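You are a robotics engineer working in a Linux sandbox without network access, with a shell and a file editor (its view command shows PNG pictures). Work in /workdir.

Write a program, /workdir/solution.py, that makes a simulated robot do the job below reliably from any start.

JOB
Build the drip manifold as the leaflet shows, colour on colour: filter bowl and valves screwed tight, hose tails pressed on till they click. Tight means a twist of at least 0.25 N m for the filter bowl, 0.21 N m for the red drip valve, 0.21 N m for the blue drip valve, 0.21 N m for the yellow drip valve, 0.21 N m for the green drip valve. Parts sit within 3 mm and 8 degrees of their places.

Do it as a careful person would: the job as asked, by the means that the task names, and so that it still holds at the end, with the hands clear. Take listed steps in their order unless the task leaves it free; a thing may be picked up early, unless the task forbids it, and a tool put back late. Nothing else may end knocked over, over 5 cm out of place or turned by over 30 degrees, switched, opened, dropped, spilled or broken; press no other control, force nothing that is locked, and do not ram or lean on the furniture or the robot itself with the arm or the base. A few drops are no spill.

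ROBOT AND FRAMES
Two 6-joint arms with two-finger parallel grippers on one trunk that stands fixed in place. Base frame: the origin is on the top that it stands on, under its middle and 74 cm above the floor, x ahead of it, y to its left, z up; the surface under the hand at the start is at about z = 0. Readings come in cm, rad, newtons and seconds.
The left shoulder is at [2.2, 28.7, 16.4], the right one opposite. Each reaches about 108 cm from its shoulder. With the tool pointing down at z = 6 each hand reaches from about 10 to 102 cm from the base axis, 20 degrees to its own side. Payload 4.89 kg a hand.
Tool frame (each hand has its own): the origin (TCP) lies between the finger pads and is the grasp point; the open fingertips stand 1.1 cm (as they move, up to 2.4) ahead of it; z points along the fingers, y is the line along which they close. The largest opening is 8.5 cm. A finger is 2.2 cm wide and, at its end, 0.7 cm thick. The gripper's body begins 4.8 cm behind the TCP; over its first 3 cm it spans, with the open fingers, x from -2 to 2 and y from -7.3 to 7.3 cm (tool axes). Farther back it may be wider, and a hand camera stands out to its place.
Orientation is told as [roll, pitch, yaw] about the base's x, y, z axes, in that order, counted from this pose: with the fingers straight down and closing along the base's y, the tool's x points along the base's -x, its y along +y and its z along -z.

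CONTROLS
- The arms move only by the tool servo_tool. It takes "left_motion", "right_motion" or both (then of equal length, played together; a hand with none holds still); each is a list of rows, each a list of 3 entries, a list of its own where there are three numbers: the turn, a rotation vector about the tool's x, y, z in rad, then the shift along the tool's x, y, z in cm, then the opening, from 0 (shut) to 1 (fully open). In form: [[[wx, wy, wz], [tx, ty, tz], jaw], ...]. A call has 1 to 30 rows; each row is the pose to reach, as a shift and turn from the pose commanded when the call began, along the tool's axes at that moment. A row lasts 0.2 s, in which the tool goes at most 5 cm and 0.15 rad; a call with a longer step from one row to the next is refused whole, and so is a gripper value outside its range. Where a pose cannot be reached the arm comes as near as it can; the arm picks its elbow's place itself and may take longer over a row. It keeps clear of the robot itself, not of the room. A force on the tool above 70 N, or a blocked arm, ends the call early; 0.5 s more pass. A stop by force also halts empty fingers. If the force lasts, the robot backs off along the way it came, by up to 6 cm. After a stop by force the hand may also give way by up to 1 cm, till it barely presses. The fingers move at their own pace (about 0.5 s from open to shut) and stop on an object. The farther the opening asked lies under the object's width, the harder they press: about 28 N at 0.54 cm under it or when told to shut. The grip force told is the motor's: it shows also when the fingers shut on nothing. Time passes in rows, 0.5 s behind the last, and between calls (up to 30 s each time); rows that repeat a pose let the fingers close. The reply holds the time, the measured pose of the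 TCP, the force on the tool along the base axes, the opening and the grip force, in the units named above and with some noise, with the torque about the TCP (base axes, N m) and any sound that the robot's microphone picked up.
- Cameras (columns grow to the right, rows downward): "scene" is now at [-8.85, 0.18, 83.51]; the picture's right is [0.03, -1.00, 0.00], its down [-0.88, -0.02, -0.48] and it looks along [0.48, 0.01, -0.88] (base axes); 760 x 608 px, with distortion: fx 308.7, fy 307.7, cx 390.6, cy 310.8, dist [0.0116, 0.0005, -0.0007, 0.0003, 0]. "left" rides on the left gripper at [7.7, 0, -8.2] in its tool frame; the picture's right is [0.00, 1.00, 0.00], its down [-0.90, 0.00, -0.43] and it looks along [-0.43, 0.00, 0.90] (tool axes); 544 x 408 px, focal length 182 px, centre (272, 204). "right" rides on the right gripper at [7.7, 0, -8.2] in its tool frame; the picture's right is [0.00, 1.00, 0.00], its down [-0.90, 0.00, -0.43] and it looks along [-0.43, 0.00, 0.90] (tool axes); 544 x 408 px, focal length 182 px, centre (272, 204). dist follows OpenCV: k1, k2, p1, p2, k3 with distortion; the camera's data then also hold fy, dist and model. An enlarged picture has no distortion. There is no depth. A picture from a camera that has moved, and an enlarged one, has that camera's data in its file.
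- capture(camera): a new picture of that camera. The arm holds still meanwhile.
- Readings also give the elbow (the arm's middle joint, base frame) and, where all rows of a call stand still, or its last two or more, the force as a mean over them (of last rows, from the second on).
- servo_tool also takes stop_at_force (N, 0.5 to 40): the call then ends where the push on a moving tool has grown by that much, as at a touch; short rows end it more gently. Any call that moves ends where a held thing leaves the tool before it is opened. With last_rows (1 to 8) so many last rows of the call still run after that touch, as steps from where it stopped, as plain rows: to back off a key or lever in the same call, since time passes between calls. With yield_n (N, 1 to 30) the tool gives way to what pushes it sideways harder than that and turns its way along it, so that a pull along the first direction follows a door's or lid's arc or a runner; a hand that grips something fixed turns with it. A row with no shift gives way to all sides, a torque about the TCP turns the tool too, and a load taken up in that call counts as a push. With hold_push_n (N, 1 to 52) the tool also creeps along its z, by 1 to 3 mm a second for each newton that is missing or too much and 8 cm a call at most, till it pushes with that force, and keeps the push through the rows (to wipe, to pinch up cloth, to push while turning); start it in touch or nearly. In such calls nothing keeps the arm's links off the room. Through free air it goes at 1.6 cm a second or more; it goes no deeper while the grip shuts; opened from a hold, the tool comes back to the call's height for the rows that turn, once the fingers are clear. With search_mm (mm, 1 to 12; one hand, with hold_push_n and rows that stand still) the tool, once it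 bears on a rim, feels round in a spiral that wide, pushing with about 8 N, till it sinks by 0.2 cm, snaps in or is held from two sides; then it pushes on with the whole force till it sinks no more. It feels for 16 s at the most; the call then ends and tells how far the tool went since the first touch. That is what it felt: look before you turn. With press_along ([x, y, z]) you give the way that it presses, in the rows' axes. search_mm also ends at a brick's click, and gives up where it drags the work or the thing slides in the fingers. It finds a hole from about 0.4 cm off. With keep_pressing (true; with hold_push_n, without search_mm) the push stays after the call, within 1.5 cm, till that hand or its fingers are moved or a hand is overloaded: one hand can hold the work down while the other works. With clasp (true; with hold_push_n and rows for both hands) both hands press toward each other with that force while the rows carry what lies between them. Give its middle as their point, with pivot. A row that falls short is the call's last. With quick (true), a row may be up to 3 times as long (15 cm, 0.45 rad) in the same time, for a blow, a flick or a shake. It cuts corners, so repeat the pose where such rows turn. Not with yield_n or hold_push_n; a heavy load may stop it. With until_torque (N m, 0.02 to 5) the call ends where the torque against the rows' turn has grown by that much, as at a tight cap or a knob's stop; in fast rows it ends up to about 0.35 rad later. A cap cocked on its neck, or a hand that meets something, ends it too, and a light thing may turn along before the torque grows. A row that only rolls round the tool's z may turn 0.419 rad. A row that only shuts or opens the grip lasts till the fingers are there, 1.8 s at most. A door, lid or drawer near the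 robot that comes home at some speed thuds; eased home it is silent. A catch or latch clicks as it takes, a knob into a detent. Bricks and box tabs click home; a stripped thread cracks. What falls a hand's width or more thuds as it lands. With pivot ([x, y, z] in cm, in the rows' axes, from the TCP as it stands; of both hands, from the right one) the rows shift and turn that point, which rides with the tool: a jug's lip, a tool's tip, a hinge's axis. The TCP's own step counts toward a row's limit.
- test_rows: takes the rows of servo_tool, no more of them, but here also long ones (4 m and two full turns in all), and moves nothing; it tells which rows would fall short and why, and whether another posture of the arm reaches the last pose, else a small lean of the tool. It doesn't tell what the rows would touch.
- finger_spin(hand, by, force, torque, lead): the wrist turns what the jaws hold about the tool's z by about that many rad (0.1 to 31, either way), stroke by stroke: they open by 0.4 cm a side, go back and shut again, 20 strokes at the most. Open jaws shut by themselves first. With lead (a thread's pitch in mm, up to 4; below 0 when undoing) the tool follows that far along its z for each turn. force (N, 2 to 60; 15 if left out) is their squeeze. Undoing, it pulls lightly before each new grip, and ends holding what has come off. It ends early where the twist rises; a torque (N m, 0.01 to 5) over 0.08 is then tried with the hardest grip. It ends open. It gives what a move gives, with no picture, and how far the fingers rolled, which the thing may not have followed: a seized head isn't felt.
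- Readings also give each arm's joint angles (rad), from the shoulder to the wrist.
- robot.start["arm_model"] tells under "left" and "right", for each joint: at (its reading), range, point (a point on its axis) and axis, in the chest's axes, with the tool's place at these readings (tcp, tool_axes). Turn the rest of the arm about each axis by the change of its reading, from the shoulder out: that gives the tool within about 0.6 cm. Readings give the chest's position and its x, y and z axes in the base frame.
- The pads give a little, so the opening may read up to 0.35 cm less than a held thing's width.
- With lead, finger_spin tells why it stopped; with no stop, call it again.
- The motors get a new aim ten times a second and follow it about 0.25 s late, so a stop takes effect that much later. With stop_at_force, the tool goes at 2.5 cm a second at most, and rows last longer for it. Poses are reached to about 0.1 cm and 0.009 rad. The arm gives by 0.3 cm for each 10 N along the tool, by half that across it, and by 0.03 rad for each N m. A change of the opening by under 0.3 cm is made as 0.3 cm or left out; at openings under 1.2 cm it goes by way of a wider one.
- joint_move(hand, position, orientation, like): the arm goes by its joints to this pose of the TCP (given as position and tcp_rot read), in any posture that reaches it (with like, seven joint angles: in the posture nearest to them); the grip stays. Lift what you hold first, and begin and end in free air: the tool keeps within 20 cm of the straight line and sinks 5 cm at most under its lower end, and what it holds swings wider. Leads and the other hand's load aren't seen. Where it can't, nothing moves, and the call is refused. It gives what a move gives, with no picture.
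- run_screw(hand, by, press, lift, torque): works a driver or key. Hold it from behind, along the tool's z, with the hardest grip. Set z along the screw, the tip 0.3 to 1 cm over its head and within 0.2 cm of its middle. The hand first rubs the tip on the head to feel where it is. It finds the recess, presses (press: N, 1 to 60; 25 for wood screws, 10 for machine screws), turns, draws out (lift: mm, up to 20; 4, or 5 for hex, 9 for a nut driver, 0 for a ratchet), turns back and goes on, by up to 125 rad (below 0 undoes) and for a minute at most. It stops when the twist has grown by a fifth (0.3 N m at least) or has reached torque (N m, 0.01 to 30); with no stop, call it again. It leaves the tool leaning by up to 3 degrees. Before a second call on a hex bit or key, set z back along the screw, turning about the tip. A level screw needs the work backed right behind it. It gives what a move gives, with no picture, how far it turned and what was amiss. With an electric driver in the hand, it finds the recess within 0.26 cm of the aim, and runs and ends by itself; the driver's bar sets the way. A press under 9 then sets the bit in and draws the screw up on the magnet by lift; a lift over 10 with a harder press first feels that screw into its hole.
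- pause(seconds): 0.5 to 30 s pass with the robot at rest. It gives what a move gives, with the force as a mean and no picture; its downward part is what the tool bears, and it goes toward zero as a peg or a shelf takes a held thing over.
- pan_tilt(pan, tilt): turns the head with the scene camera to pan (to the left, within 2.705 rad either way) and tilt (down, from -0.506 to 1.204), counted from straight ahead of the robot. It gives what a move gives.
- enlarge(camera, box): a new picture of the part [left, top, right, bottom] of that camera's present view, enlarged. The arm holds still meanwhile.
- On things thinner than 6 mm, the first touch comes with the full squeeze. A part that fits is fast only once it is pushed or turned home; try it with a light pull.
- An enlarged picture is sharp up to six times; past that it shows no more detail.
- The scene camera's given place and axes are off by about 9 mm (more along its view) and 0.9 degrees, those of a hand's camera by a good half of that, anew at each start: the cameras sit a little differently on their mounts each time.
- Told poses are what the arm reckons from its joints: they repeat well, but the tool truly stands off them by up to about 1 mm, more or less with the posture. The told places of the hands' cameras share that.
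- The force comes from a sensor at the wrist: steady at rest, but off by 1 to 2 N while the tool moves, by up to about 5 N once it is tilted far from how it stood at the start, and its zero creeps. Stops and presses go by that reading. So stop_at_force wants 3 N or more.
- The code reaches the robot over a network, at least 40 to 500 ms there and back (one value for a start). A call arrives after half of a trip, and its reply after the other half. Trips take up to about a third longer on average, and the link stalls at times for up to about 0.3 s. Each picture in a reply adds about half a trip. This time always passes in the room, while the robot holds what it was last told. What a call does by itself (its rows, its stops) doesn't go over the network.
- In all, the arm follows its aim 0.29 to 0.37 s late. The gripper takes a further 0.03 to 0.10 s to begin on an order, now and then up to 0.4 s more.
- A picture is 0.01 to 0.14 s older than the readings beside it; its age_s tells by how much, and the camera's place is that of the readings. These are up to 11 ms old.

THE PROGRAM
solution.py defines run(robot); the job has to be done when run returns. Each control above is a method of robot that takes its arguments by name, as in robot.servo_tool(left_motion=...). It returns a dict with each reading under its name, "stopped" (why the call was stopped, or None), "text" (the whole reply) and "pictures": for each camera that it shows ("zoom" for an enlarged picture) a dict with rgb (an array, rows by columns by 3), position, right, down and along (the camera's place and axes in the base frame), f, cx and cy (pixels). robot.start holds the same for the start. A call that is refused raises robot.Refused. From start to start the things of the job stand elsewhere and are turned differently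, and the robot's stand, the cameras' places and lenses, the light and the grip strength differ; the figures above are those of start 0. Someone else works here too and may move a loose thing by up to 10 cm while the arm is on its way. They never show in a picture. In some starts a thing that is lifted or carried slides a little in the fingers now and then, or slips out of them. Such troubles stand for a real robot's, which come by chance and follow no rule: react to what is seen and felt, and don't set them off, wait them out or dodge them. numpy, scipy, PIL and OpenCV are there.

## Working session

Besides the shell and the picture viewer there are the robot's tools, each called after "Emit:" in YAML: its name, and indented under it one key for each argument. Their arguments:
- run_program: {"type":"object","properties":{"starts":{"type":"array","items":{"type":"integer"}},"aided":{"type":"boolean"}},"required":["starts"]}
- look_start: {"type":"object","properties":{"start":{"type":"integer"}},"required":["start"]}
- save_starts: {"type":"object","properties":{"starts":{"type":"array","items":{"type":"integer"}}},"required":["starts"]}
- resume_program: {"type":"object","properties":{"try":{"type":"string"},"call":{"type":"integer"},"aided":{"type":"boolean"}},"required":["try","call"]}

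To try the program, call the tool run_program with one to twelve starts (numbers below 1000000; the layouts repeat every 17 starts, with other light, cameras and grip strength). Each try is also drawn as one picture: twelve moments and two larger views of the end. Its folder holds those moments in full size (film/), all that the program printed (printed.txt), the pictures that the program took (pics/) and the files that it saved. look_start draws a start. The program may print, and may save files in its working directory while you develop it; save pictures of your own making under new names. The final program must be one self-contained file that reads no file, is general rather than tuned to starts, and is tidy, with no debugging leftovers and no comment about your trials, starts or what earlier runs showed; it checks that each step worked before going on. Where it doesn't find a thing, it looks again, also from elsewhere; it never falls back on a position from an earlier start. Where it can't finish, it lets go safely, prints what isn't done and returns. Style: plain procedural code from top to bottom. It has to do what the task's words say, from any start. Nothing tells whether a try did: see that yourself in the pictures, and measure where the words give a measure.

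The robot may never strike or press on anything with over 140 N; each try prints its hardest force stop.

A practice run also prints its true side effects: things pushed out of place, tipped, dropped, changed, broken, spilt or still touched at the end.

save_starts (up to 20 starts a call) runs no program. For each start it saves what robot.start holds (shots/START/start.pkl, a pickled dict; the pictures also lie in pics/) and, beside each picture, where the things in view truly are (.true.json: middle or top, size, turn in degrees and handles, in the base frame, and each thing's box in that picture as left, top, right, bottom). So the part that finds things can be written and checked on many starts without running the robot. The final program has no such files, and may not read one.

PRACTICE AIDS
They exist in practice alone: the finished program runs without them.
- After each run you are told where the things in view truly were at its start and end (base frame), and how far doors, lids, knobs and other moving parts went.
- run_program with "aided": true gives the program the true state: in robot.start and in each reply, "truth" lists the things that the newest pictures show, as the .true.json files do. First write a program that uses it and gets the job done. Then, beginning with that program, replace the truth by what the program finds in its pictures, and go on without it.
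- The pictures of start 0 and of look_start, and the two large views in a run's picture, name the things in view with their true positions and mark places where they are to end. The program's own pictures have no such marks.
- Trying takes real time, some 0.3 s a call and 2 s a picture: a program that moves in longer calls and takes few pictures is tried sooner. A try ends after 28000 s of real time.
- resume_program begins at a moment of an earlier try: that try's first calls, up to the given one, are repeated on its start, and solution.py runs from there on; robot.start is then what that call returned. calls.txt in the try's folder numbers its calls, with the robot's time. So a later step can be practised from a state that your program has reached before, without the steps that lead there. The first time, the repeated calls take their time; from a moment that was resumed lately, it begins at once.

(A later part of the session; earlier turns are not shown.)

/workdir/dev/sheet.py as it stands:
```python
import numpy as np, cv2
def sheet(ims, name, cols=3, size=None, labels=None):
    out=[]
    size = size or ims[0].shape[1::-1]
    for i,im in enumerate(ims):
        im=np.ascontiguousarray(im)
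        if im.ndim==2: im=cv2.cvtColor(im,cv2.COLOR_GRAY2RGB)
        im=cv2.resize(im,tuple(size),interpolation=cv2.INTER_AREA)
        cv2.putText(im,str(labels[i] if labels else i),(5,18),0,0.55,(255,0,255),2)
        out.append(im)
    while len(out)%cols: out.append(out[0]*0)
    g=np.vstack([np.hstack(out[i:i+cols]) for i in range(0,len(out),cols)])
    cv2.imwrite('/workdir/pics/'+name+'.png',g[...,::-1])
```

```bash
cd /workdir && cat src/b_edges.py
```

```text
# ---------------------------------------------------------------- pictures

def ramp(values, zero, one):
    return np.clip((values - zero) / (one - zero), 0, 1)


def paint_maps(rgb):
    """For each paint, how well each pixel suits it (0 to 1)."""
    hue, saturation, value = cv2.split(cv2.cvtColor(rgb, cv2.COLOR_RGB2HSV))
    hue = (hue + 60) % 360 - 60
    maps = {}
    for paint, hues, least in (("red", (-25, -15, 14, 20), 0.38 + 0.2 * ramp(hue, 6, 15)),
                               ("orange", (7, 12, 24, 29), 0.6),
                               ("yellow", (27, 33, 52, 60), 0.62 - 0.14 * ramp(hue, 36, 44)),
                               ("green", (52, 68, 155, 175), 0.39),
                               ("blue", (185, 205, 270, 300), 0.22 - 0.08 * ramp(hue, 222, 235))):
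        maps[paint] = (ramp(hue, *hues[:2]) * ramp(hue, hues[3], hues[2])
                       * ramp(saturation - least, -0.06, 0.06) * ramp(saturation * value, 10, 20))
    not_table = 1 - ramp(hue, 45, 60) * ramp(hue, 190, 170) * ramp(saturation, 0.1, 0.18)
    pale = ramp(saturation, 0.3, 0.18) * not_table
    maps["black"] = ramp(value, 115, 65) * ramp(saturation * value, 40, 20) * not_table
    maps["grey"] = pale * ramp(value, 55, 85)
    maps["white"] = pale * ramp(value, 120, 180)
    return maps


def direction_map(rgb):
    """The doubled direction across the edges, as a vector that is short where there are none."""
    dx, dy = cv2.Sobel(rgb, -1, 1, 0) / 8, cv2.Sobel(rgb, -1, 0, 1) / 8
    xx, xy, yy = (cv2.GaussianBlur(product.sum(2), (0, 0), 1.5) for product in (dx * dx, dx * dy, dy * dy))
    return np.dstack([xx - yy, 2 * xy]) / (xx + yy + 12)[..., None]


def make_view(picture, fix):
    """A picture with its camera; fix is the camera's shift and turn on its mount."""
    view = dict(told_axes=np.array([picture["right"], picture["down"], picture["along"]]).T,
                told_eye=np.array(picture["position"], float), f=picture["f"],
                centre=np.array([picture["cx"], picture["cy"]]) - 0.5,
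                rgb=cv2.GaussianBlur(np.asarray(picture["rgb"], np.float32), (0, 0), 0.8))
    view.update(paint=paint_maps(view["rgb"]), direction=direction_map(view["rgb"]))
    return corrected(view, fix)


def corrected(view, fix):
    return dict(view, eye=view["told_eye"] + view["told_axes"] @ fix[:3], axes=view["told_axes"] @ turn(fix[3:]))


def project(view, points):
    local = (points - view["eye"]) @ view["axes"]
    return view["f"] * local[..., :2] / np.maximum(local[..., 2:], 0.1) + view["centre"]


def sight_lines(view, pixels):
    return unit(np.c_[(pixels - view["centre"]) / view["f"], np.ones(len(pixels))] @ view["axes"].T)


def in_picture(view, points):
    pixels = project(view, points)
    return ((pixels > 2) & (pixels < np.array(view["rgb"].shape[1::-1]) - 3)).all(-1)


def sample(image, pixels, border=cv2.BORDER_CONSTANT):
    """The image's values at a list or a table of pixels."""
    table = np.clip(pixels, -9999, 9999).astype(np.float32).reshape(len(pixels), -1, 2)
    values = cv2.remap(image, table, None, cv2.INTER_LINEAR, borderMode=border)
    return values.reshape(pixels.shape[:-1] + image.shape[2:])


def match_edges(view, points, tangents, reach):
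    """Looks across an outline for the picture's edges, up to reach cm away.

    Returns the points in view, the directions in which they are measured, how far each
    lies off its edge and whether an edge was found at all.
    """
    shown = in_picture(view, points)
    points, tangents = points[shown], tangents[shown]
    if not len(points):
        return points, points, np.zeros(0), np.zeros(0, bool)
    normals = unit(np.cross(tangents, points - view["eye"]))
    pixels = project(view, points)
    along = unit(project(view, points + 0.01 * tangents) - pixels)
    across = np.c_[-along[:, 1], along[:, 0]]
    scale = ((project(view, points + 0.01 * normals) - pixels) * across).sum(1) / 0.01
    width = max(2.0, np.round(reach * np.median(np.abs(scale))))
    steps = np.arange(-width - 1, width + 1.1, 0.5)
    lines = pixels[:, None] + across[:, None] * steps[:, None]
    strips = sum(sample(view["rgb"], lines + k * along[:, None], cv2.BORDER_REPLICATE) for k in (-1.5, 0, 1.5)) / 3
    slopes = np.linalg.norm(strips[:, 2:] - strips[:, :-2], axis=2)
    before, here, after = slopes[:, :-2], slopes[:, 1:-1], slopes[:, 2:]
    peaks = (here >= before) & (here >= after) & (here > 4)
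    best = (peaks * np.sqrt(here) * np.exp(-(steps[2:-2] / width) ** 2)).argmax(1)
    before, here, after = (values[np.arange(len(best)), best] for values in (before, here, after))
    offsets = steps[best + 2] + np.clip(0.25 * (before - after) / np.minimum(before - 2 * here + after, -1e-6), -1, 1)
    return points, normals, -offsets / scale, peaks.any(1)


def robust_step(jacobian, errors, tolerance, gone, freedom):
    """The step that lessens the errors, outliers aside, while gone + step keeps near freedom."""
    step, stiffness = np.zeros(len(freedom)), np.asarray(freedom, float) ** -2
    for _ in range(8):
        weights = 0.1 / (tolerance ** 2 + (errors + jacobian @ step) ** 2)
        step = -np.linalg.solve(jacobian.T @ (jacobian * weights[:, None]) + np.diag(stiffness),
                                jacobian.T @ (weights * errors) + gone * stiffness)
    return step


def edge_equations(view, thing, edges_of, reach, pivot):
    """Errors of a thing's outline in a view, and how they change with its shift and turn."""
    points, normals, errors, found = match_edges(view, *edges_of(thing, view["eye"]), reach)
    return np.c_[normals, np.cross(points - pivot, normals)][found], errors[found]


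def fit(thing, edges_of, views, freedom, reaches, pivot, frame=np.eye(3)):
    """Moves a thing till its outline lies on the edges in the views.

    freedom tells how far it may shift along and turn about the axes of the frame.
    """
    gone, basis = np.zeros(6), np.kron(np.eye(2), frame)
    for reach in reaches:
        jacobians, errors = zip(*(edge_equations(view, thing, edges_of, reach, pivot) for view in views))
        step = robust_step(np.vstack(jacobians) @ basis, np.concatenate(errors), reach / 4, gone, freedom)
        thing = moved(thing, frame @ step[:3], frame @ step[3:], pivot)
        gone, pivot = gone + step, pivot + frame @ step[:3]
    return thing


def edge_support(view, points, tangents):
    """The share of an outline that lies on edges of the picture."""
    _, _, errors, found = match_edges(view, points, tangents, 0.2)
    return float((found * np.exp(-0.5 * (errors / 0.08) ** 2)).sum() / max(len(errors), 1))


def edge_scores(view, points, tangents, shifts):
    """For each shift of an outline, how well it runs along edges of the picture."""
    u, v = unit(project(view, points + 0.01 * tangents) - project(view, points)).T
    directions = sample(view["direction"], project(view, points + shifts[:, None]))
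    return (directions * np.c_[v * v - u * u, -2 * u * v]).sum((1, 2))


def calibrate(board, views):
    """Fits the board and the camera's place on its mount to views from several sides."""
    shifts = grid(span(-3, 3, 0.25), span(-3, 3, 0.25), span(-2.4, 2.4, 0.4))
    wanted = [shifts[edge_scores(view, *board_outline(board, view["eye"]), shifts).argmax()] for view in views]
    causes = np.vstack([np.c_[np.diag([1, 1, 0]), -view["axes"], np.zeros((3, 3))] for view in views])
    step = np.linalg.lstsq(causes, np.concatenate(wanted), rcond=None)[0]
    gone, freedom = np.zeros(9), [3, 3, 0.1, 0.6, 0.6, 0.9, 0.012, 0.012, 0.012]
    for reach in (0.8, 0.6, 0.6, 0.4, 0.4, 0.3, 0.3, 0.2, 0.2, 0.15, 0.15, 0.15):
        gone += step
        board = moved(board, np.r_[step[:2], 0], step[2] * UP, board["origin"])
        views = [corrected(view, gone[3:]) for view in views]
        jacobians, errors = [], []
        for view in views:
            jacobian, error = edge_equations(view, board, board_outline, reach, view["eye"])
            normals, moments = jacobian[:, :3], jacobian[:, 3:]
            about_board = moments + np.cross(view["eye"] - board["origin"], normals)
            jacobians.append(np.c_[normals[:, :2], about_board[:, 2], -normals @ view["axes"], -moments @ view["axes"]])
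            errors.append(error)
        step = robust_step(np.vstack(jacobians), np.concatenate(errors), reach / 4, gone, freedom)
    return board, gone[3:], min(edge_support(view, *board_outline(board, view["eye"])) for view in views)
```

```bash
cd /workdir && cat src/c_find.py
```

```text
# ---------------------------------------------------------------- finding things

FLAT = [2, 2, 1e-4, 1e-6, 1e-6, 0.1]
TABLE_X, TABLE_Y, CELL = (4, 76), (-72, 72), 0.4
RING_TILTS, TALL_TILTS = (0, 0.4, 0.8, 1.2), (0, 1.69, 0.3, 1.15, 2.2, np.pi)
SURE, LIKELY = 0.62, 0.45


def from_above(view, image, z):
    """The image laid onto the level plane at height z, and the places of its cells."""
    xs, ys = np.arange(*TABLE_X, CELL), np.arange(*TABLE_Y, CELL)
    places = grid(xs, ys, [z]).reshape(len(xs), len(ys), 3)
    return sample(image, project(view, places)), places


def best_flat_pose(view, marks, yaws):
    """The pose on the table at which the marks (image, points at one height) add up most."""
    layers = [(cv2.GaussianBlur(from_above(view, image, points[0][2])[0], (0, 0), 1), points)
              for image, points in marks]
    best = (-np.inf, None, None)
    for yaw in yaws:
        axes, total = turn(yaw * UP), 0
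        for layer, points in layers:
            for cells in np.round(points @ axes.T / CELL).astype(int):
                total = total + np.roll(layer, -cells[:2], (0, 1)) / len(points)
        if total.max() > best[0]:
            cell = np.array(np.unravel_index(total.argmax(), total.shape))
            best = (total.max(), np.r_[cell * CELL + (TABLE_X[0], TABLE_Y[0]), 0], axes)
    return best[0] / len(marks), dict(origin=best[1], axes=best[2])


def patch_points(port):
    return grid([np.mean(PATCH_X)], port[1] + np.array([-1.6, 0, 1.6]), [BOARD_TOP])


def detect_board(views):
    """The board's pose and the colours of its ports, or None."""
    guesses = []
    for view in views:
        coloured = sum(view["paint"][colour] for colour in COLOURS)
        marks = [(coloured, np.vstack([patch_points(port) for port in PORTS])),
                 (coloured, np.vstack([port + circle(1.35, 6.24, 4) for port in PORTS])),
                 (view["paint"]["white"] / 4, np.array([GAUGE + 7.23 * UP]))]
        guesses.append((*best_flat_pose(view, marks, np.arange(-np.pi, np.pi, np.pi / 45)), view))
    _, board, view = max(guesses, key=lambda guess: guess[0])
    colours = [max(COLOURS, key=lambda colour: sample(view["paint"][colour], pixels).sum())
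               for pixels in (project(view, to_world(board, patch_points(port))) for port in PORTS)]
    board = dict(board, colours=colours, mounted=[])
    board = fit(board, board_outline, [view], FLAT, (0.6, 0.5, 0.4, 0.3), board["origin"])
    return board if len(set(colours)) == 4 and edge_support(view, *board_outline(board, view["eye"])) > 0.3 else None


def detect_leaflet(views):
    """The leaflet's pose, from the pale margin along its edges, or None."""
    guesses, ys = [], np.linspace(-20, 20, 11)
    for view in views:
        brightest = view["rgb"].max(2) + 1
        paper = ramp(view["rgb"].min(2) / brightest, 0.6, 0.7) * ramp(view["rgb"][..., 0] / brightest, 0.92, 0.97)
        paper *= ramp(brightest, 85, 115)
        marks = [(paper, grid([0.3], ys, [1])), (1 - paper, grid([-0.8], ys, [0]))]
        for rise in (0.07 * LEAFLET_RISE, 0.2 * LEAFLET_RISE):
            marks += [(paper, rise + grid([0], [-20.4, 20.4], [0])), (1 - paper, rise + grid([0], [-21.8, 21.8], [0]))]
        guesses.append(best_flat_pose(view, marks, np.arange(-0.8, 0.8, 0.025)))
    score, leaflet = max(guesses, key=lambda guess: guess[0])
    leaflet = moved(leaflet, LEAFLET_FOOT * UP)
    return fit(leaflet, leaflet_outline, views, FLAT, (0.8, 0.6, 0.4, 0.3), leaflet["origin"]) if score > 0.7 else None


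def shift_scores(view, part, shifts):
    """For each shift of the part, how well its paints and its outline suit the view."""
    points, paints, areas = surface(part, view["eye"])
    scores = 0.2 * edge_scores(view, *outline(part, view["eye"]), shifts)
    for paint in set(paints) & set(view["paint"]):
        chosen = paints == paint
        values = sample(view["paint"][paint], project(view, points[chosen] + shifts[:, None]))
        scores += (2 * values - 1) @ areas[chosen] * (1 if paint in ("black", "grey") else 2)
    return scores


def likeness(view, part):
    """How much the view looks like the part at its pose (0 to 1)."""
    points, paints, areas = surface(part, view["eye"])
    shares = [1.0]
    for paint in set(paints) & set(view["paint"]):
        chosen = paints == paint
        values = sample(view["paint"][paint], project(view, points[chosen]))
        shares.append((values @ areas[chosen] + 0.1) / (areas[chosen].sum() + 0.2))
    return edge_support(view, *outline(part, view["eye"])) * float(np.prod(ramp(np.array(shares), 0, 0.5)))


def rated(part, views):
    """The part with its likeness in the two views that show it best."""
    values = sorted(likeness(view, part) if in_picture(view, middle(part)) else 0 for view in views)
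    return dict(part, likeness=float(np.mean(values[-2:])))


def seeds(view, kind, colour, scenery):
    """Places at which the view shows a spot of the colour, with their strengths."""
    image = view["paint"][colour].copy()
    for points in scenery:
        points = points[(points - view["eye"]) @ view["axes"][:, 2] > 1]
        if len(points):
            cv2.fillConvexPoly(image, cv2.convexHull(np.int32(project(view, points))), 0)
    layer, places = from_above(view, image, 2)
    blur = 0.8 * SHAPES[kind]["radius"] / CELL
    spots = cv2.GaussianBlur(layer, (0, 0), blur) - cv2.GaussianBlur(layer, (0, 0), 2.5 * blur)
    peaks = (spots == cv2.dilate(spots, np.ones((7, 7), np.uint8))) & (spots > 0.02)
    return [(strength, place, view) for strength, place in zip(spots[peaks], places[peaks])]


def explain(place, view, views, kind, colour, tilt):
    """The best pose, at about that tilt, of a part that shows its colour at a place in the view."""
    shape, sight = SHAPES[kind], (view["eye"] - place) / (view["eye"] - place)[2]
    steps = np.linspace(-1, 1, 13) * max(1.3, 0.8 * shape["radius"])
    shifts, guesses = grid(steps, steps, [0]), []
    for hinge in circle(tilt, 0, max(1, round(24 * np.sin(tilt)))):
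        part = solid(kind, colour, place, turn(hinge))
        part["origin"][2] += 0.6 - to_world(part, shape["points"])[:, 2].min()
        points, paints, areas = surface(part, view["eye"])
        if colour in paints:
            spot = np.average(points[paints == colour], 0, areas[paints == colour])
            part = moved(part, place + sight * (spot[2] - place[2]) - spot)
            scores = shift_scores(view, part, shifts)
            guesses.append((scores.max(), moved(part, shifts[scores.argmax()])))
    best = dict(likeness=0)
    for score, part in sorted(guesses, key=lambda guess: -guess[0])[:2]:
        showing = [other for other in views if in_picture(other, middle(part))]
        if score < 0 or len(showing) < 2:
            continue
        sight = view["eye"] - middle(part)
        shifts = np.outer(np.arange(-0.8, 7.5, 0.2), sight / sight[2])
        part = moved(part, shifts[sum(np.maximum(shift_scores(other, part, shifts), 0) for other in showing).argmax()])
        part = fit(part, outline, showing, [1, 1, 1, 0.2, 0.2, 0.2], (0.5, 0.4, 0.3, 0.25, 0.2, 0.2), middle(part))
        best = max(best, rated(part, views), key=lambda one: one["likeness"])
    return best


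def overlap(a, b):
    return np.linalg.norm(middle(a) - middle(b)) < 2.2


def detect_parts(views, wanted, scenery):
    """The poses of the wanted (kind, colour) parts that at least two of the views show."""
    found = []
    spots = {name: sorted((seed for view in views for seed in seeds(view, *name, scenery)),
                          key=lambda seed: -seed[0])[:(2 + wanted.count(name)) * len(views)] for name in wanted}
    for stage in range(len(TALL_TILTS)):
        for (kind, colour), candidates in spots.items():
            tilts = RING_TILTS if colour == "orange" else TALL_TILTS
            for _, place, view in candidates if stage < len(tilts) else ():
                sure = [part for part in found if part["likeness"] > SURE and part["colour"] == colour]
                if sum(part["kind"] == kind for part in sure) >= wanted.count((kind, colour)):
                    break
                sight = unit(view["eye"] - place)
                if any(np.linalg.norm(np.cross(middle(part) - place, sight)) < 2.6 for part in sure):
                    continue
                part = explain(place, view, views, kind, colour, tilts[stage])
                rivals = [other for other in found if overlap(part, other)] if part["likeness"] > LIKELY else None
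                if rivals is not None and all(other["likeness"] < part["likeness"] for other in rivals):
                    found = [other for other in found if not overlap(part, other)] + [part]
    found.sort(key=lambda part: -part["likeness"])
    return [part for name in spots
            for part in [one for one in found if (one["kind"], one["colour"]) == name][:wanted.count(name)]]


def scenery_of(board, leaflet):
    """Point sets whose colours are no loose parts."""
    sets = [to_world(board, grid(PATCH_X, port[1] + np.array([-2.6, 2.6]), [BOARD_TOP - 0.3, BOARD_TOP + 0.3]))
            for port in PORTS]
    sets += [to_world(one, SHAPES[one["kind"]]["points"] * (1.1, 1.1, 1)) for one in fittings(board) + mounted_parts(board)]
    if leaflet:
        ys = span(-LEAFLET_HALF, LEAFLET_HALF, 4)
        sets.append(to_world(leaflet, np.vstack([grid([0], ys, [0]) + share * LEAFLET_RISE for share in span(0, 1, 0.1)])))
    return sets
```

```bash
cd /workdir && cat src/d_move.py; cat dev/debug.py; cat dev/e6.py; cat dev/lib.py; cat dev/t6.py
```

```text
# ---------------------------------------------------------------- the arms

SIDES = {"left": 1, "right": -1}
FULL_GAP = 8.5
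SAFE_Z = 32
WRIST_BACK, WRIST_ASIDE, KEEP_OUT = 24.2, 12.7, 27

state = SimpleNamespace()


class Setback(Exception):
    """A step did not work out; the caller looks again and retries."""


def command(control, **arguments):
    reply = getattr(state.robot, control)(**arguments)
    state.readings.update(reply)
    return reply


def reading(hand, name):
    return state.readings[f"{hand}_{name}"]


def tool_pose(hand):
    axes = Rotation.from_euler("xyz", reading(hand, "tcp_rot")).as_matrix() @ DOWN
    return dict(origin=np.array(reading(hand, "position"), float), axes=axes)


def upright_pose(position, yaw):
    return dict(origin=np.array(position, float), axes=turn(yaw * UP) @ DOWN)


def backed(pose, distance):
    return moved(pose, -distance * pose["axes"][:, 2])


def raised(pose, z):
    return moved(pose, max(0, z - pose["origin"][2]) * UP)


def tip_ahead(gap):
    """How far the fingertips stand ahead of the TCP; they swing forward as they close."""
    return -3.28 + np.sqrt(5.7 ** 2 - (0.49 * gap - 0.5) ** 2)


def heading(hand, pose):
    """The yaw of the tool at which the last wrist joint is in the middle of its range."""
    x, y = backed(pose, WRIST_BACK)["origin"][:2] - state.bases[hand]
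    return np.arctan2(y, x) + SIDES[hand] * np.arcsin(WRIST_ASIDE / max(np.hypot(x, y), 20))


def attitude(hand, pose):
    """The tool's lean as a rotation vector, and how far the wrist is twisted from its middle."""
    lean = swing(-UP, pose["axes"][:, 2])
    level = turn(-lean) @ pose["axes"] @ DOWN
    return lean, (np.arctan2(level[1, 0], level[0, 0]) - heading(hand, pose) + np.pi) % (2 * np.pi) - np.pi


def line(hand, start, goal, step=4.0):
    """Poses from start to goal that keep the wrist in its range and off the arm's own base."""
    ends, radii = [], [KEEP_OUT]
    for pose in (start, goal):
        lean, twist = attitude(hand, pose)
        ends.append(np.r_[pose["origin"], lean, heading(hand, pose) + twist])
        radii.append(np.linalg.norm(pose["origin"][:2] - state.bases[hand]))
    change = ends[1] - ends[0]
    count = int(max(np.linalg.norm(change[:3]) / step, (np.linalg.norm(change[3:6]) + abs(change[6])) / 0.14)) + 1
    poses = []
    for values in np.linspace(*ends, count + 1)[1:]:
        outward = np.r_[values[:2] - state.bases[hand], 0]
        position = values[:3] + unit(outward) * max(0, min(radii) - np.linalg.norm(outward))
        poses.append(dict(origin=position, axes=turn(values[3:6]) @ turn(values[6] * UP) @ DOWN))
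    return poses


def row(rotation, shift, gap):
    return [[float(v) for v in rotation], [float(v) for v in shift], float(np.clip(gap / FULL_GAP, 0, 1))]


def rows_through(start, poses, gap):
    return [row(Rotation.from_matrix(start["axes"].T @ pose["axes"]).as_rotvec(), to_local(start, pose["origin"]), gap)
            for pose in poses]


def servo(hand, rows, **options):
    """Plays rows; raises a Setback if the held part is gone afterwards."""
    reply = command("servo_tool", **{f"{hand}_motion": rows}, **options)
    state.gaps[hand] = rows[-1][2] * FULL_GAP
    if state.held and reading(hand, "finger_gap") < 0.8:
        raise Setback("it slipped out of the fingers")
    return reply


def follow(hand, poses, gap=None, guard=None):
    """Moves through the poses. With a guard force, returns whether a touch stopped the move."""
    start, options = tool_pose(hand), {"stop_at_force": guard} if guard else {}
    for first in range(0, len(poses), 22):
        chunk = poses[first:first + 22]
        reply = servo(hand, rows_through(start, chunk, state.gaps[hand] if gap is None else gap), **options)
        if reply["stopped"] and guard:
            return True
        if reply["stopped"] or np.linalg.norm(tool_pose(hand)["origin"] - chunk[-1]["origin"]) > 2:
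            raise Setback(reply["stopped"] or "a pose was out of reach")
        start = chunk[-1]
    return False


def move(hand, goal, gap=None, guard=None, step=4.0):
    return follow(hand, line(hand, tool_pose(hand), goal, step), gap, guard)


def settle(hand, goal):
    """Takes out what is left of the error after a move."""
    for _ in range(2):
        command("pause", seconds=0.5)
        if np.linalg.norm(backed(tool_pose(hand), -2)["origin"] - backed(goal, -2)["origin"]) < 0.06:
            return
        move(hand, goal)


def set_gap(hand, gap):
    if gap > 0:
        state.held = None
    servo(hand, [row((0, 0, 0), (0, 0, 0), gap)])
    return reading(hand, "finger_gap")


def reachable(hand, poses):
    """Asks the robot whether the tool can go over the top to the first pose and on through the rest."""
    start = tool_pose(hand)
    way = line(hand, raised(start, 22), raised(poses[0], 22))[::-1][::4][::-1] + poses
    reply = command("test_rows", **{f"{hand}_motion": rows_through(start, way, state.gaps[hand])})
    return "every row is in reach" in reply["text"]


def look(hand, box=(118, 0, 426, 231)):
    """A view from the hand's camera; by default of all that lies beside the fingers."""
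    picture = command("enlarge", camera=hand, box=[float(edge) for edge in box])["pictures"]["zoom"]
    return dict(make_view(picture, state.fixes[hand]), hand=hand)


def look_at(hand, points, margin):
    """An enlarged view of the points, with a margin in cm round them."""
    camera, points = state.cameras[hand], to_local(tool_pose(hand), np.atleast_2d(points))
    pixels, size = project(camera, points), 2 * camera["centre"]
    half = np.ptp(pixels, axis=0) / 2 + margin * camera["f"] / np.linalg.norm(points - camera["eye"], axis=1).min()
    half = size * np.clip((half / size).max(), 0.09, 0.5)
    centre = np.clip((pixels.min(0) + pixels.max(0)) / 2, half, size - half)
    return look(hand, np.r_[centre - half, centre + half])


def begin(robot):
    """Sets up what the program knows of the robot and, as yet, of the table."""
    state.robot, state.readings = robot, dict(robot.start)
    state.board, state.leaflet, state.loose, state.held = None, None, [], None
    state.bases, state.gaps, state.fixes, state.cameras = {}, {}, {}, {}
    for hand in SIDES:
        picture, pose = robot.start["pictures"][hand], tool_pose(hand)
        state.bases[hand] = np.add(robot.start["arm_model"][hand]["point"][0], robot.start["chest position"])[:2]
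        state.gaps[hand], state.fixes[hand] = FULL_GAP, np.zeros(6)
        state.cameras[hand] = dict(eye=to_local(pose, picture["position"]), f=picture["f"],
                                   axes=pose["axes"].T @ np.array([picture["right"], picture["down"], picture["along"]]).T,
                                   centre=np.array([picture["cx"], picture["cy"]], float))


# ---- development only
import pickle as _pk, time as _tm, sys as _sys, traceback as _tb
np.set_printoptions(precision=2, suppress=True, linewidth=200)
_D = dict(t0=_tm.time(), pics=[], n=0, limit=LIMIT, log=open('log.txt', 'w'))
class _Watchdog(BaseException): pass
def dbg(*a):
    print(f"[{_D['n']} {state.readings.get('time_s')}]", *a, file=_D['log'], flush=True)
_command = command
def command(control, **arguments):
    if _tm.time() - _D['t0'] > _D['limit'] or _D['n'] > 2500: raise _Watchdog()
    f = _sys._getframe(1); names = []
    while f and len(names) < 5 and f.f_code.co_name != 'run': names.append(f.f_code.co_name); f = f.f_back
    tag = '<'.join(n for n in names if n not in ('servo', 'follow', 'look', 'wrapped'))
    r = _command(control, **arguments); _D['n'] += 1
    if control == 'enlarge':
        p = dict(r['pictures']['zoom']); h = arguments['camera']
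        p.update(cam=h, tag=tag, n=_D['n'], truth=r.get('truth'), tool=tool_pose(h), fix=state.fixes[h].copy(), held=state.held, board=state.board, loose=list(state.loose), leaflet=state.leaflet)
        p['rgb'] = cv2.imencode('.jpg', p['rgb'], [cv2.IMWRITE_JPEG_QUALITY, 97, cv2.IMWRITE_JPEG_SAMPLING_FACTOR, cv2.IMWRITE_JPEG_SAMPLING_FACTOR_444])[1]
        _D['pics'].append(p); dbg('  .pic', len(_D['pics']) - 1, tag)
    elif control == 'test_rows':
        dbg('  .test', tag, r['text'][:260].replace('\n', ' | '))
    else:
        h = 'left' if 'left_motion' in arguments else 'right' if 'right_motion' in arguments else _D.get('h', 'left'); _D['h'] = h
        extra = [l[:150] for l in r['text'].split('\n') if not l.startswith(('left_', 'right_', 'chest', 'head', 'time_s')) and 'joints allow' not in l]
        dbg('  .', tag, h[0], r[h + '_position'], r[h + '_tcp_rot'], 'F', r[h + '_force'], 'Tz', r[h + '_torque'][2], 'g', r[h + '_finger_gap'], r[h + '_finger_force'], 'j6', r[h + '_joint angles'][-1], *extra)
    return r
_run = run
def run(robot):
    try: _run(robot)
    except _Watchdog: print('WATCHDOG')
    except Exception: print(_tb.format_exc()[-1200:])
    finally:
        _pk.dump(_D['pics'], open('pics.pkl', 'wb')); _D['log'].close(); print('real', round(_tm.time() - _D['t0']), 'cpu', round(_tm.process_time()), 'pics', len(_D['pics']))
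LIMIT=500
def run(robot):
    begin(robot)
    park=lambda h:move(h,upright_pose((38,52*SIDES[h],SAFE_Z),0))
    for h in SIDES: move(h,raised(tool_pose(h),SAFE_Z)); park(h)
    views=[]
    for h,s in SIDES.items():
        for x,y in ((54,51),(54,31),(54,10),(38,10),(38,31),(38,51)):
            move(h,upright_pose((x,y*s,SAFE_Z),0)); command('pause',seconds=0.5); views.append(look(h))
    b=detect_board(views); dbg('board',b)
    for h,s in SIDES.items():
        move(h,upright_pose(b['origin']+[3,0,SAFE_Z],0))
        for yaw in (-1.6*s,0,1.6*s):
            move(h,upright_pose(b['origin']+turn(yaw*UP)@[3,0,18],yaw)); command('pause',seconds=0.5); views.append(look(h))
        b2,state.fixes[h],q=calibrate(b,views[-3:]); print(h,b2['origin'],b['origin'],state.fixes[h],round(q,2))
        if b['origin'][0]>36:
          for x in (15,18):
            for y in (-12,-6,0,6,12):
              for al in (-0.62,1.0):
                for d in (-0.5,0,0.5):
                  p=upright_pose((x,y*-s,3),-s*(np.pi/2+d)); p=moved(p,0,p['axes'][:,1]*al,p['origin']); dbg(h,x,y,al,d,backed(p,24.2)['origin'],reachable(h,[backed(p,5),p]))
        move(h,raised(tool_pose(h),SAFE_Z)); park(h)
import sys,pickle,glob,time; sys.path.insert(0,'/workdir/dev')
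from sheet import sheet
paint_maps=lambda rgb:None
for f in sorted(glob.glob('/workdir/src/[a-y]_*.py')): exec(compile(open(f).read(),f,'exec'))
np.set_printoptions(precision=3, suppress=True, linewidth=200)
STARTS=[18,19,21,22,23,25,26,27,29,30,32,33]
def load(s,run='007'):
    P=pickle.load(open(f'/workdir/runs/{run}_start{s}/pics.pkl','rb'))
    for p in P:
        if p['rgb'].ndim<3: p['rgb']=cv2.imdecode(p['rgb'],1)
    return P
S9=[34,35,36,37,39,40,42,43,46,47,49,50]
def truths(P):
    T={}
    for p in P:
        for t in p['truth'] or []: T[t['name']+(str(t['centre']) if 'washer' in t['name'] else '')]=t
    return list(T.values())
def kc(n):
    k=[k for k in('screen','seal','bowl','washer','drip valve','tail') if k in n]
    if not k: return None,None
    k=k[0].split()[-1]; return k,(n.split()[0] if k in('valve','tail') else {'screen':'white','bowl':'black'}.get(k,'orange'))
def draw(v,X,im=None,col=(0,255,255),k=2):
    if im is None: im=cv2.resize(np.clip(v['rgb'],0,255).astype(np.uint8),None,fx=k,fy=k,interpolation=cv2.INTER_CUBIC)
    for u in (project(v,X)+.5)*k-.5:
        if np.all(np.abs(u)<5000): cv2.circle(im,tuple(int(x) for x in np.round(u*8)),9,col,-1,cv2.LINE_AA,3)
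    return im
from lib import *
FIX=pickle.load(open('dev/fix9.pkl','rb')); ims=[]; lab=[]; W={}
ALL=[('screen','white'),('seal','orange'),('bowl','black')]+[('washer','orange')]*4+[(k,c) for k in('valve','tail') for c in COLOURS]
for s in S9:
    P=load(s,'009')[:12]; T=truths(P); V=[make_view(p,FIX[s,p['cam']]) for p in P]; b=FIX[s,'board']; l=detect_leaflet(V); t0=time.time(); out=[]
    F=detect_parts(V,ALL,scenery_of(b,l)); W[s]=(b,l,F,T)
    for f in F:
        t=min([t for t in T if kc(t['name'])==(f['kind'],f['colour'])],key=lambda t:np.linalg.norm(middle(f)-t['centre'])); e=np.linalg.norm(middle(f)-t['centre']); dt=np.degrees(angle_between(UP,f['axes'][:,2]))-t['tilt']
        out.append(f"{f['colour'][0]}{f['kind'][0]} {f['likeness']*100:.0f}/{e*100:.0f}/{dt:.0f}")
    print(s,l['origin'][:2],len(F),round(time.time()-t0),' '.join(out),flush=True)
pickle.dump(W,open('dev/w9.pkl','wb'))
```

```bash
cd /workdir; cat dev/e5.py; cat dev/base.py; cat dev/t4.py; head -40 layouts.txt
```

```text
def truth(robot,name,near=None):
    r=robot.capture(camera='scene'); L=[t for t in r['truth'] if t['name']==name]
    if near is not None: L.sort(key=lambda t:np.linalg.norm(np.array(t['centre'][:2])-near[:2]))
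    print('   TRUE',[(t['name'],t['centre'],t['yaw'],t['tilt']) for t in L[:1]]); return L[0] if L else None
def sb(h,tag):
    r=S['last']; extra=[l for l in r['text'].split('\n') if not l.startswith(('left','right','chest','head','time_s'))]
    print(tag,r['time_s'],r[h+'_position'],r[h+'_tcp_rot'],'F',r[h+'_force'],'T',r[h+'_torque'],'g',r[h+'_finger_gap'],r[h+'_finger_force'],r['stopped'],extra,{k:v for k,v in r.items() if 'sound' in k or 'heard' in k})
def pick(robot,h,xy,tipz,w,yaw):
    R=rz(yaw)@DOWN; z=tipz+tip(w)-0.07
    move(robot,h,[*xy,20],R,min(1,(w+1.4)/8.5)); fine(robot,h,[*xy,z+3],R); move(robot,h,[*xy,z],R,stop_at_force=8); grip(robot,h,0); sb(h,'gripped'); move(robot,h,[*xy,21],R)
    return z
def put(robot,h,xy,ztop,zend,yaw):
    R=rz(yaw)@DOWN
    move(robot,h,[*xy,21],R); fine(robot,h,[*xy,ztop+0.6],R); sb(h,'above'); r=move(robot,h,[*xy,zend-0.3],R,stop_at_force=5,step=0.25); sb(h,'down')
    if pose(h)[0][2]>zend+0.35:
        servo(robot,h,[([0,0,0],[0,0,0],0)]*3,hold_push_n=6,search_mm=4); sb(h,'search')
def screw(robot,h,w,pitch,tmax):
    for k in range(10):
        r=servo(robot,h,[([0,0,np.pi*i/8],[0,0,0],0) for i in range(1,9)],until_torque=0.1,hold_push_n=5); sb(h,'stroke')
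        if r['stopped']: break
        j=(w+0.8)/8.5
        servo(robot,h,[([0,0,0],[0,0,0],j)]+[([0,0,-np.pi*i/8],[0,0,0],j) for i in range(1,9)]+[([0,0,-np.pi],[0,0,0],j)],); sb(h,' back'); grip(robot,h,0)
    for k in range(45):
        if S['last'][h+" joints allow a turn about the tool's z of"][0]<0.3:
            j=(w+0.8)/8.5
            servo(robot,h,[([0,0,0],[0,0,0],j)]+[([0,0,-np.pi*i/8],[0,0,0],j) for i in range(1,9)]+[([0,0,-np.pi],[0,0,0],j)],); sb(h,' back'); grip(robot,h,0)
        r=servo(robot,h,[([0,0,0.1],[0,0,0],0)]*2,hold_push_n=14); sb(h,'  step')
        if abs(r[h+'_torque'][2])>tmax or 'crack' in r['text']: break
    grip(robot,h,w+0.8); move(robot,h,pose(h)[0]+[0,0,12])
def run(robot):
    S['last']=robot.start; LIMIT[0]=600; LIMIT[1]=330
    T={t['name']:t for t in robot.start['truth']}; B=np.array(T['manifold board']['centre']); B[2]=0
    c=lambda n:np.array(T[n]['centre'])
    mode={34:0,38:1,50:2,41:3}[int(round(c('filter bowl')[0]))]
    port=lambda k:(B+[-3.4,k,0])[:2]
    try:
        if mode in(0,3):
            for wxy,k in (((29.8,B[1]+21.5),-3.3),((36.8,B[1]+21.5),-9.9))[:2 if mode==0 else 1]:
                z=pick(robot,'left',wxy,1.6,3.3,0); put(robot,'left',port(k),z-1.7+7.9,z-1.7+6.25,-1.57); grip(robot,'left',4.2); move(robot,'left',[*port(k),20]); truth(robot,'valve washer',port(k))
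            move(robot,'left',[40,35,25],DOWN)
            for col,k,tm in ((('yellow',-3.3,0.33),('green',-9.9,0.33)) if mode==0 else (('yellow',-3.3,1.5),)):
                n=col+' drip valve'; yaw=(np.radians(T[n]['yaw']-90)+np.pi/2)%np.pi-np.pi/2
                z=pick(robot,'right',c(n)[:2],0.88+0.95,3.2,yaw); put(robot,'right',port(k),z-0.88+7.9,z-0.88+7.1,2.2); screw(robot,'right',3.2,0.15,tm); truth(robot,n); truth(robot,'manifold board')
            n='yellow hose tail'; z=pick(robot,'right',c(n)[:2],0.88+0.95,2.9,0); R=rz(1.57)@DOWN
            move(robot,'right',[*port(-3.3),21],R); fine(robot,'right',[*port(-3.3),z-0.88+13],R); move(robot,'right',[*port(-3.3),z-0.88+10],R,stop_at_force=4,step=0.25); sb('right','touch'); truth(robot,n)
            for F in (6,10,14,18,22,26,30):
                servo(robot,'right',[([0,0,0],[0,0,0],0)]*6,hold_push_n=F); sb('right','push%d'%F)
            truth(robot,n); move(robot,'right',pose('right')[0]+[0,0,0.1]); sb('right','relax'); move(robot,'right',pose('right')[0]+[0,0,1.5],step=0.1,stop_at_force=5); sb('right','pull'); truth(robot,n)
            grip(robot,'right',4); move(robot,'right',[*port(-3.3),25]); truth(robot,n)
        if mode==1:
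            H=(B+[4.6,6.6,0])[:2]
            z=pick(robot,'left',c('filter screen')[:2],0.88+3.5,2.8,0); put(robot,'left',H,z-0.88+7.65,z-0.88+6.2,0); grip(robot,'left',4); move(robot,'left',[*H,21]); truth(robot,'filter screen')
            z=pick(robot,'left',c('filter seal')[:2],1.6,5.6,0); put(robot,'left',H,z-1.7+7.65,z-1.7+6.2,0); grip(robot,'left',6.5); move(robot,'left',[*H,21]); truth(robot,'filter seal')
            z=pick(robot,'left',c('filter bowl')[:2],0.88+3,5.1,0); put(robot,'left',H,z-0.88+7.65,z-0.88+7.2,1.0); screw(robot,'left',5.1,0.2,1.6); truth(robot,'filter bowl'); truth(robot,'manifold board')
        if mode==2:
            h='right'; move(robot,'left',[45,30,30],DOWN)
            for n,flip,sy in (('yellow drip valve',0,-2),('green hose tail',1,-2)):
                move(robot,h,[*c(n)[:2],14],DOWN); p=zoom_at(robot,h,c(n),6,n)
                im=p['rgb'].astype(float)+5; 
                m=((im[...,0]>2.2*im[...,2])&(im[...,1]>2*im[...,2])&(im[...,1]>90)) if 'yellow' in n else ((im[...,1]>1.5*im[...,0])&(im[...,1]>1.3*im[...,2])&(im[...,1]>70))
                m[:, :150]=0; m[:,-150:]=0; m[:80]=0; m[-80:]=0
                v,u=np.nonzero(m); d=np.array([p['right'],p['down'],p['along']]).T@[(np.median(u)-p['cx'])/p['f'],(np.median(v)-p['cy'])/p['f'],1]; X=p['position']+d*(2.6-p['position'][2])/d[2]
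                ya=np.radians(T[n]['yaw']); print('colour at',X,T[n])
                cand=[rz(ya+k*np.pi/2)[:,0] for k in range(4)]; a=max(cand,key=lambda a:a@(c(n)-X)); print(a,(c(n)-X)/np.linalg.norm((c(n)-X)[:2]))
                L,w=(5.8,3.2) if 'valve' in n else (5.0,2.9)
                g=c(n)-a*(L/2-1.3); xa=-a if flip else a; yaw=np.arctan2(-xa[1],-xa[0]); print('yaw',yaw)
                z=pick(robot,h,g[:2],0.4,w,yaw)
                st=np.array([15.5,sy,z]); R0=rz(np.pi/2)@DOWN
                move(robot,h,[35,-15,21],rz(0.5)@DOWN); move(robot,h,st+[0,0,19],R0); move(robot,h,st+[0,0,1.5],R0); move(robot,h,st-[0,0,0.3],R0,stop_at_force=4,step=0.25); sb(h,'laid')
                grip(robot,h,w+0.9); al=np.radians(55 if flip else 35); a=R0[:,0]*(-1 if flip else 1); up=np.array([0,0,1.]); ax=np.cross(up,a)
                R1=Rot.from_rotvec(ax*al).as_matrix()@R0; base=np.r_[st[:2],w/2]-a*1.3
                hh=1.5; G=base+a*hh; P1=G-R1[:,2]*(2.35-0.6)
                move(robot,h,P1+[0,0,0.3],R1); sb(h,'tilted'); move(robot,h,P1,R1); grip(robot,h,0); sb(h,'regrip'); truth(robot,n); shot(robot,'scene',[300,330,480,450])
                move(robot,h,P1+[0,0,4],R1); Q=Rot.from_rotvec(-ax*np.radians(95)).as_matrix(); R2=Q@R1; P2=np.r_[st[:2],0]+Q@(P1-base)
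                move(robot,h,P2+[0,0,4],R2); sb(h,'swung'); truth(robot,n); move(robot,h,P2-[0,0,0.4],R2,stop_at_force=4,step=0.25); sb(h,'stood'); truth(robot,n); shot(robot,'scene',[300,330,480,450])
                grip(robot,h,w+1.2); move(robot,h,pose(h)[0]-R2[:,2]*5); move(robot,h,st+[0,0,19],R0); t=truth(robot,n)
                if not flip and t['tilt']<5:
                    z=pick(robot,h,t['centre'][:2],0.95,w,1.57); move(robot,h,[35,-15,21],rz(0.5)@DOWN); move(robot,h,[58,-42,21],DOWN); move(robot,h,[58,-42,z+0.1]); grip(robot,h,5); move(robot,h,[58,-42,21])
    finally:
        dump(); print('T1',time.time()-T0)
import numpy as np, pickle, time, cv2
from scipy.spatial.transform import Rotation as Rot
np.set_printoptions(precision=3, suppress=True, linewidth=200)
DOWN = np.diag([-1.0, 1.0, -1.0])
S = {'last': None, 'jaw': {'left': 1.0, 'right': 1.0}, 'pics': []}
def rz(a): return Rot.from_rotvec([0, 0, a]).as_matrix()
def ry(a): return Rot.from_rotvec([0, a, 0]).as_matrix()
def rx(a): return Rot.from_rotvec([a, 0, 0]).as_matrix()
def pose(h, r=None):
    r = r or S['last']
    return np.array(r[h + '_position'], float), Rot.from_euler('xyz', r[h + '_tcp_rot']).as_matrix() @ DOWN
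def brief(h, r=None, tag=''):
    r = r or S['last']
    extra = [l for l in r['text'].split('\n') if not l.startswith(('left_', 'right_', 'chest', 'head', 'time_s'))]
    print(tag, 't', r['time_s'], h, r[h + '_position'], r[h + '_tcp_rot'], 'F', r[h + '_force'], 'T', r[h + '_torque'], 'gap', r[h + '_finger_gap'], r[h + '_finger_force'], 'stop', r['stopped'], extra)
T0=time.time(); LIMIT=[420,300]
def servo(robot, h, rows, **kw):
    LIMIT[1]-=1
    if time.time()-T0>LIMIT[0] or LIMIT[1]<0: raise SystemError('watchdog')
    r = robot.servo_tool(**{h + '_motion': [[list(map(float, w)), list(map(float, t)), float(j)] for w, t, j in rows]}, **kw)
    S['last'] = r
    S['jaw'][h] = rows[-1][2]
    return r
def move(robot, h, p, R=None, jaw=None, step=4.0, ang=0.14, **kw):
    p = np.array(p, float)
    jaw = S['jaw'][h] if jaw is None else jaw
    for _ in range(3):
        p0, R0 = pose(h)
        if R is None: R = R0
        w = Rot.from_matrix(R0.T @ R).as_rotvec(); t = R0.T @ (p - p0)
        n = int(max(1, np.ceil(np.linalg.norm(w) / ang), np.ceil(np.linalg.norm(t) / step)))
        r = servo(robot, h, [(w * k / n, t * k / n, jaw) for k in range(1, min(n, 30) + 1)], **kw)
        if n <= 30 or r['stopped'] or 'out of reach' in r['text']: break
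    return r
def grip(robot, h, cm):
    return servo(robot, h, [([0, 0, 0], [0, 0, 0], min(1, cm / 8.5))])
def shot(robot, cam, box=None, tag=''):
    r = robot.capture(camera=cam) if box is None else robot.enlarge(camera=cam, box=[float(b) for b in box])
    pic = dict(r['pictures'][cam if box is None else 'zoom'])
    pic['cam'] = cam; pic['tag'] = tag; pic['box'] = box
    pic['tool'] = {h: pose(h) for h in ('left', 'right')}
    pic['gap'] = {h: S['last'][h + '_finger_gap'] for h in ('left', 'right')}
    pic['truth'] = r.get('truth')
    S['pics'].append(pic)
    return pic
CAM_P = np.array([7.67, 0, -8.12]); CAM_R = np.array([[0, 1, 0], [-0.9025, 0, -0.4307], [-0.4307, 0, 0.9025]]).T
def look_from(target, dist, yaw, elev):
    """tool pose so that the camera's axis hits the target; elev = angle of view from vertical"""
    R = rz(yaw) @ ry(-(elev - 0.4453)) @ DOWN
    c = np.array(target) - R @ CAM_R[:, 2] * dist
    return c - R @ CAM_P, R
def zoom_at(robot, h, X, half, tag=''):
    p, R = pose(h)
    q = (R @ CAM_R).T @ (np.array(X) - p - R @ CAM_P)
    u, v = 272 + 181.6 * q[0] / q[2], 204 + 181.6 * q[1] / q[2]
    s = max(34, 181.6 * half / q[2])
    u = np.clip(u, s * 4 / 3, 544 - s * 4 / 3); v = np.clip(v, s, 408 - s)
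    return shot(robot, h, [u - s * 4 / 3, v - s, u + s * 4 / 3, v + s], tag)
def dump():
    pickle.dump(S['pics'], open('pics.pkl', 'wb'))
def tip(g): return 1.1+5.7*(np.sqrt(1-((g/2-0.5)/5.7)**2)-0.753)
def fine(robot,h,p,R=None,jaw=None):
    move(robot,h,p,R,jaw); S['last']=robot.pause(seconds=0.5); return move(robot,h,p,R,jaw)
def spot(robot,h,X,yaw,el=1.25,dist=26):
    p,R=look_from(X,dist,yaw,el); move(robot,h,p,R); brief(h,tag='spot')
from lib import *
FIX={}
for s in S9:
    P=load(s,'009'); V=[make_view(p,np.zeros(6)) for p in P]; t0=time.time(); b=detect_board(V[:12]); out=[]
    for h,vs in(('left',V[12:15]),('right',V[15:18])):
        b2,FIX[s,h],q=calibrate(b,vs); out+=[b2['origin'][:2],round(q,2)]
    V=[corrected(v,FIX[s,p['cam']]) for v,p in zip(V,P)]
    l=detect_leaflet(V[:12]); FIX[s,'board']=b2; FIX[s,'leaf']=l
    print(s,*out,l and (l['origin'][:2],round(float(np.degrees(np.arctan2(l['axes'][1,0],l['axes'][0,0]))),1),[round(edge_support(V[i],*leaflet_outline(l,0)),2) for i in(1,2,7,8)]),round(time.time()-t0,1))
pickle.dump(FIX,open('dev/fix9.pkl','wb'))
sheet([draw(v,np.vstack([leaflet_outline(l,0)[0]])) for v in V[:12]],'a',4,(490,368))
== start 0 [54.27, 14.34, 34.86] [50.46, -24.43, 29.03] [0.024, 1.066] [-8.85  0.18 83.51] [-0.01, 0.01, 16.37] 308.7 181.6
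    manifold board     [32.3, 2.0, 4.0] [27.0, 16.0, 7.9] -90.0 0
    filter seal        [44.8, 23.5, 1.9] [5.6, 5.6, 0.4] -90.0 0
    filter screen      [42.7, 37.3, 3.7] [2.8, 2.8, 5.6] 103.0 0
    valve washer       [36.8, 31.0, 1.9] [3.3, 3.3, 0.4] -90.0 0
    valve washer       [36.8, 23.5, 1.9] [3.3, 3.3, 0.4] -90.0 0
    valve washer       [29.8, 31.0, 1.9] [3.3, 3.3, 0.4] -90.0 0
    valve washer       [29.8, 23.5, 1.9] [3.3, 3.3, 0.4] -90.0 0
    filter bowl        [33.6, 38.4, 4.3] [5.5, 5.5, 6.8] -16.0 0
    red drip valve     [52.6, -47.5, 1.4] [3.2, 3.4, 5.8] 114.0 97
    red hose tail      [40.7, -20.1, 3.4] [2.9, 2.9, 5.0] 106.0 0
    blue drip valve    [45.6, 14.1, 2.9] [3.2, 3.4, 5.8] 167.0 0
    blue hose tail     [38.8, -46.7, 1.5] [2.9, 2.9, 5.0] -9.0 90
    yellow drip valve  [35.7, -33.9, 3.8] [3.2, 3.4, 5.8] -76.0 0
    yellow hose tail   [35.1, -25.7, 3.4] [2.9, 2.9, 5.0] 65.0 0
    green drip valve   [46.0, -24.0, 3.8] [3.2, 3.4, 5.8] 160.0 0
    green hose tail    [52.8, -31.7, 1.4] [2.9, 2.9, 5.0] -99.0 90
== start 1 [48.39, 28.42, 34.63] [56.38, -21.33, 26.2] [0.115, 1.021] [-8.54  0.87 83.84] [-0.02, 0.01, 16.4] 335.3 181.6
    manifold board     [32.3, 12.0, 4.0] [27.0, 16.0, 7.9] -90.0 0
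    filter seal        [44.8, 33.5, 1.9] [5.6, 5.6, 0.4] -90.0 0
    filter screen      [41.7, 52.3, 3.7] [2.8, 2.8, 5.6] 167.0 0
    valve washer       [36.8, 41.0, 1.9] [3.3, 3.3, 0.4] -90.0 0
    valve washer       [36.8, 33.5, 1.9] [3.3, 3.3, 0.4] -90.0 0
    valve washer       [29.8, 41.0, 1.9] [3.3, 3.3, 0.4] -90.0 0
    valve washer       [29.8, 33.5, 1.9] [3.3, 3.3, 0.4] -90.0 0
    filter bowl        [50.7, 57.0, 3.8] [5.5, 5.5, 6.8] 8.0 11
    red drip valve     [52.1, -37.2, 1.5] [3.2, 3.4, 5.8] -165.0 96
    red hose tail      [32.4, -12.4, 3.4] [2.9, 2.9, 5.0] -123.0 0
    blue drip valve    [46.3, 3.2, 2.9] [3.2, 3.4, 5.8] 171.0 0
    blue hose tail     [44.1, -23.8, 3.4] [2.9, 2.9, 5.0] 156.0 0
    yellow drip valve  [41.6, -36.4, 1.4] [3.2, 3.4, 5.8] 16.0 96
    yellow hose tail   [40.2, -6.0, 3.4] [2.9, 2.9, 5.0] 177.0 0
    green drip valve   [57.0, -22.9, 1.4] [3.2, 3.4, 5.8] 135.0 97
    green hose tail    [32.7, -22.1, 3.4] [2.9, 2.9, 5.0] -77.0 0
== start 2 [53.82, 15.84, 34.8] [61.76, -36.16, 33.12] [0.066, 1.049] [-8.73  0.49 83.64] [-0.0, 0.01, 16.41] 403.2 181.6
    manifold board     [32.3, 2.0, 4.0] [27.0, 16.0, 7.9] -90.0 0
    filter seal        [44.8, 23.5, 1.9] [5.6, 5.6, 0.4] -90.0 0
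    filter screen      [49.0, 34.0, 3.7] [2.8, 2.8, 5.6] 70.0 0
    valve washer       [36.8, 31.0, 1.9] [3.3, 3.3, 0.4] -90.0 0
    valve washer       [36.8, 23.5, 1.9] [3.3, 3.3, 0.4] -90.0 0
```

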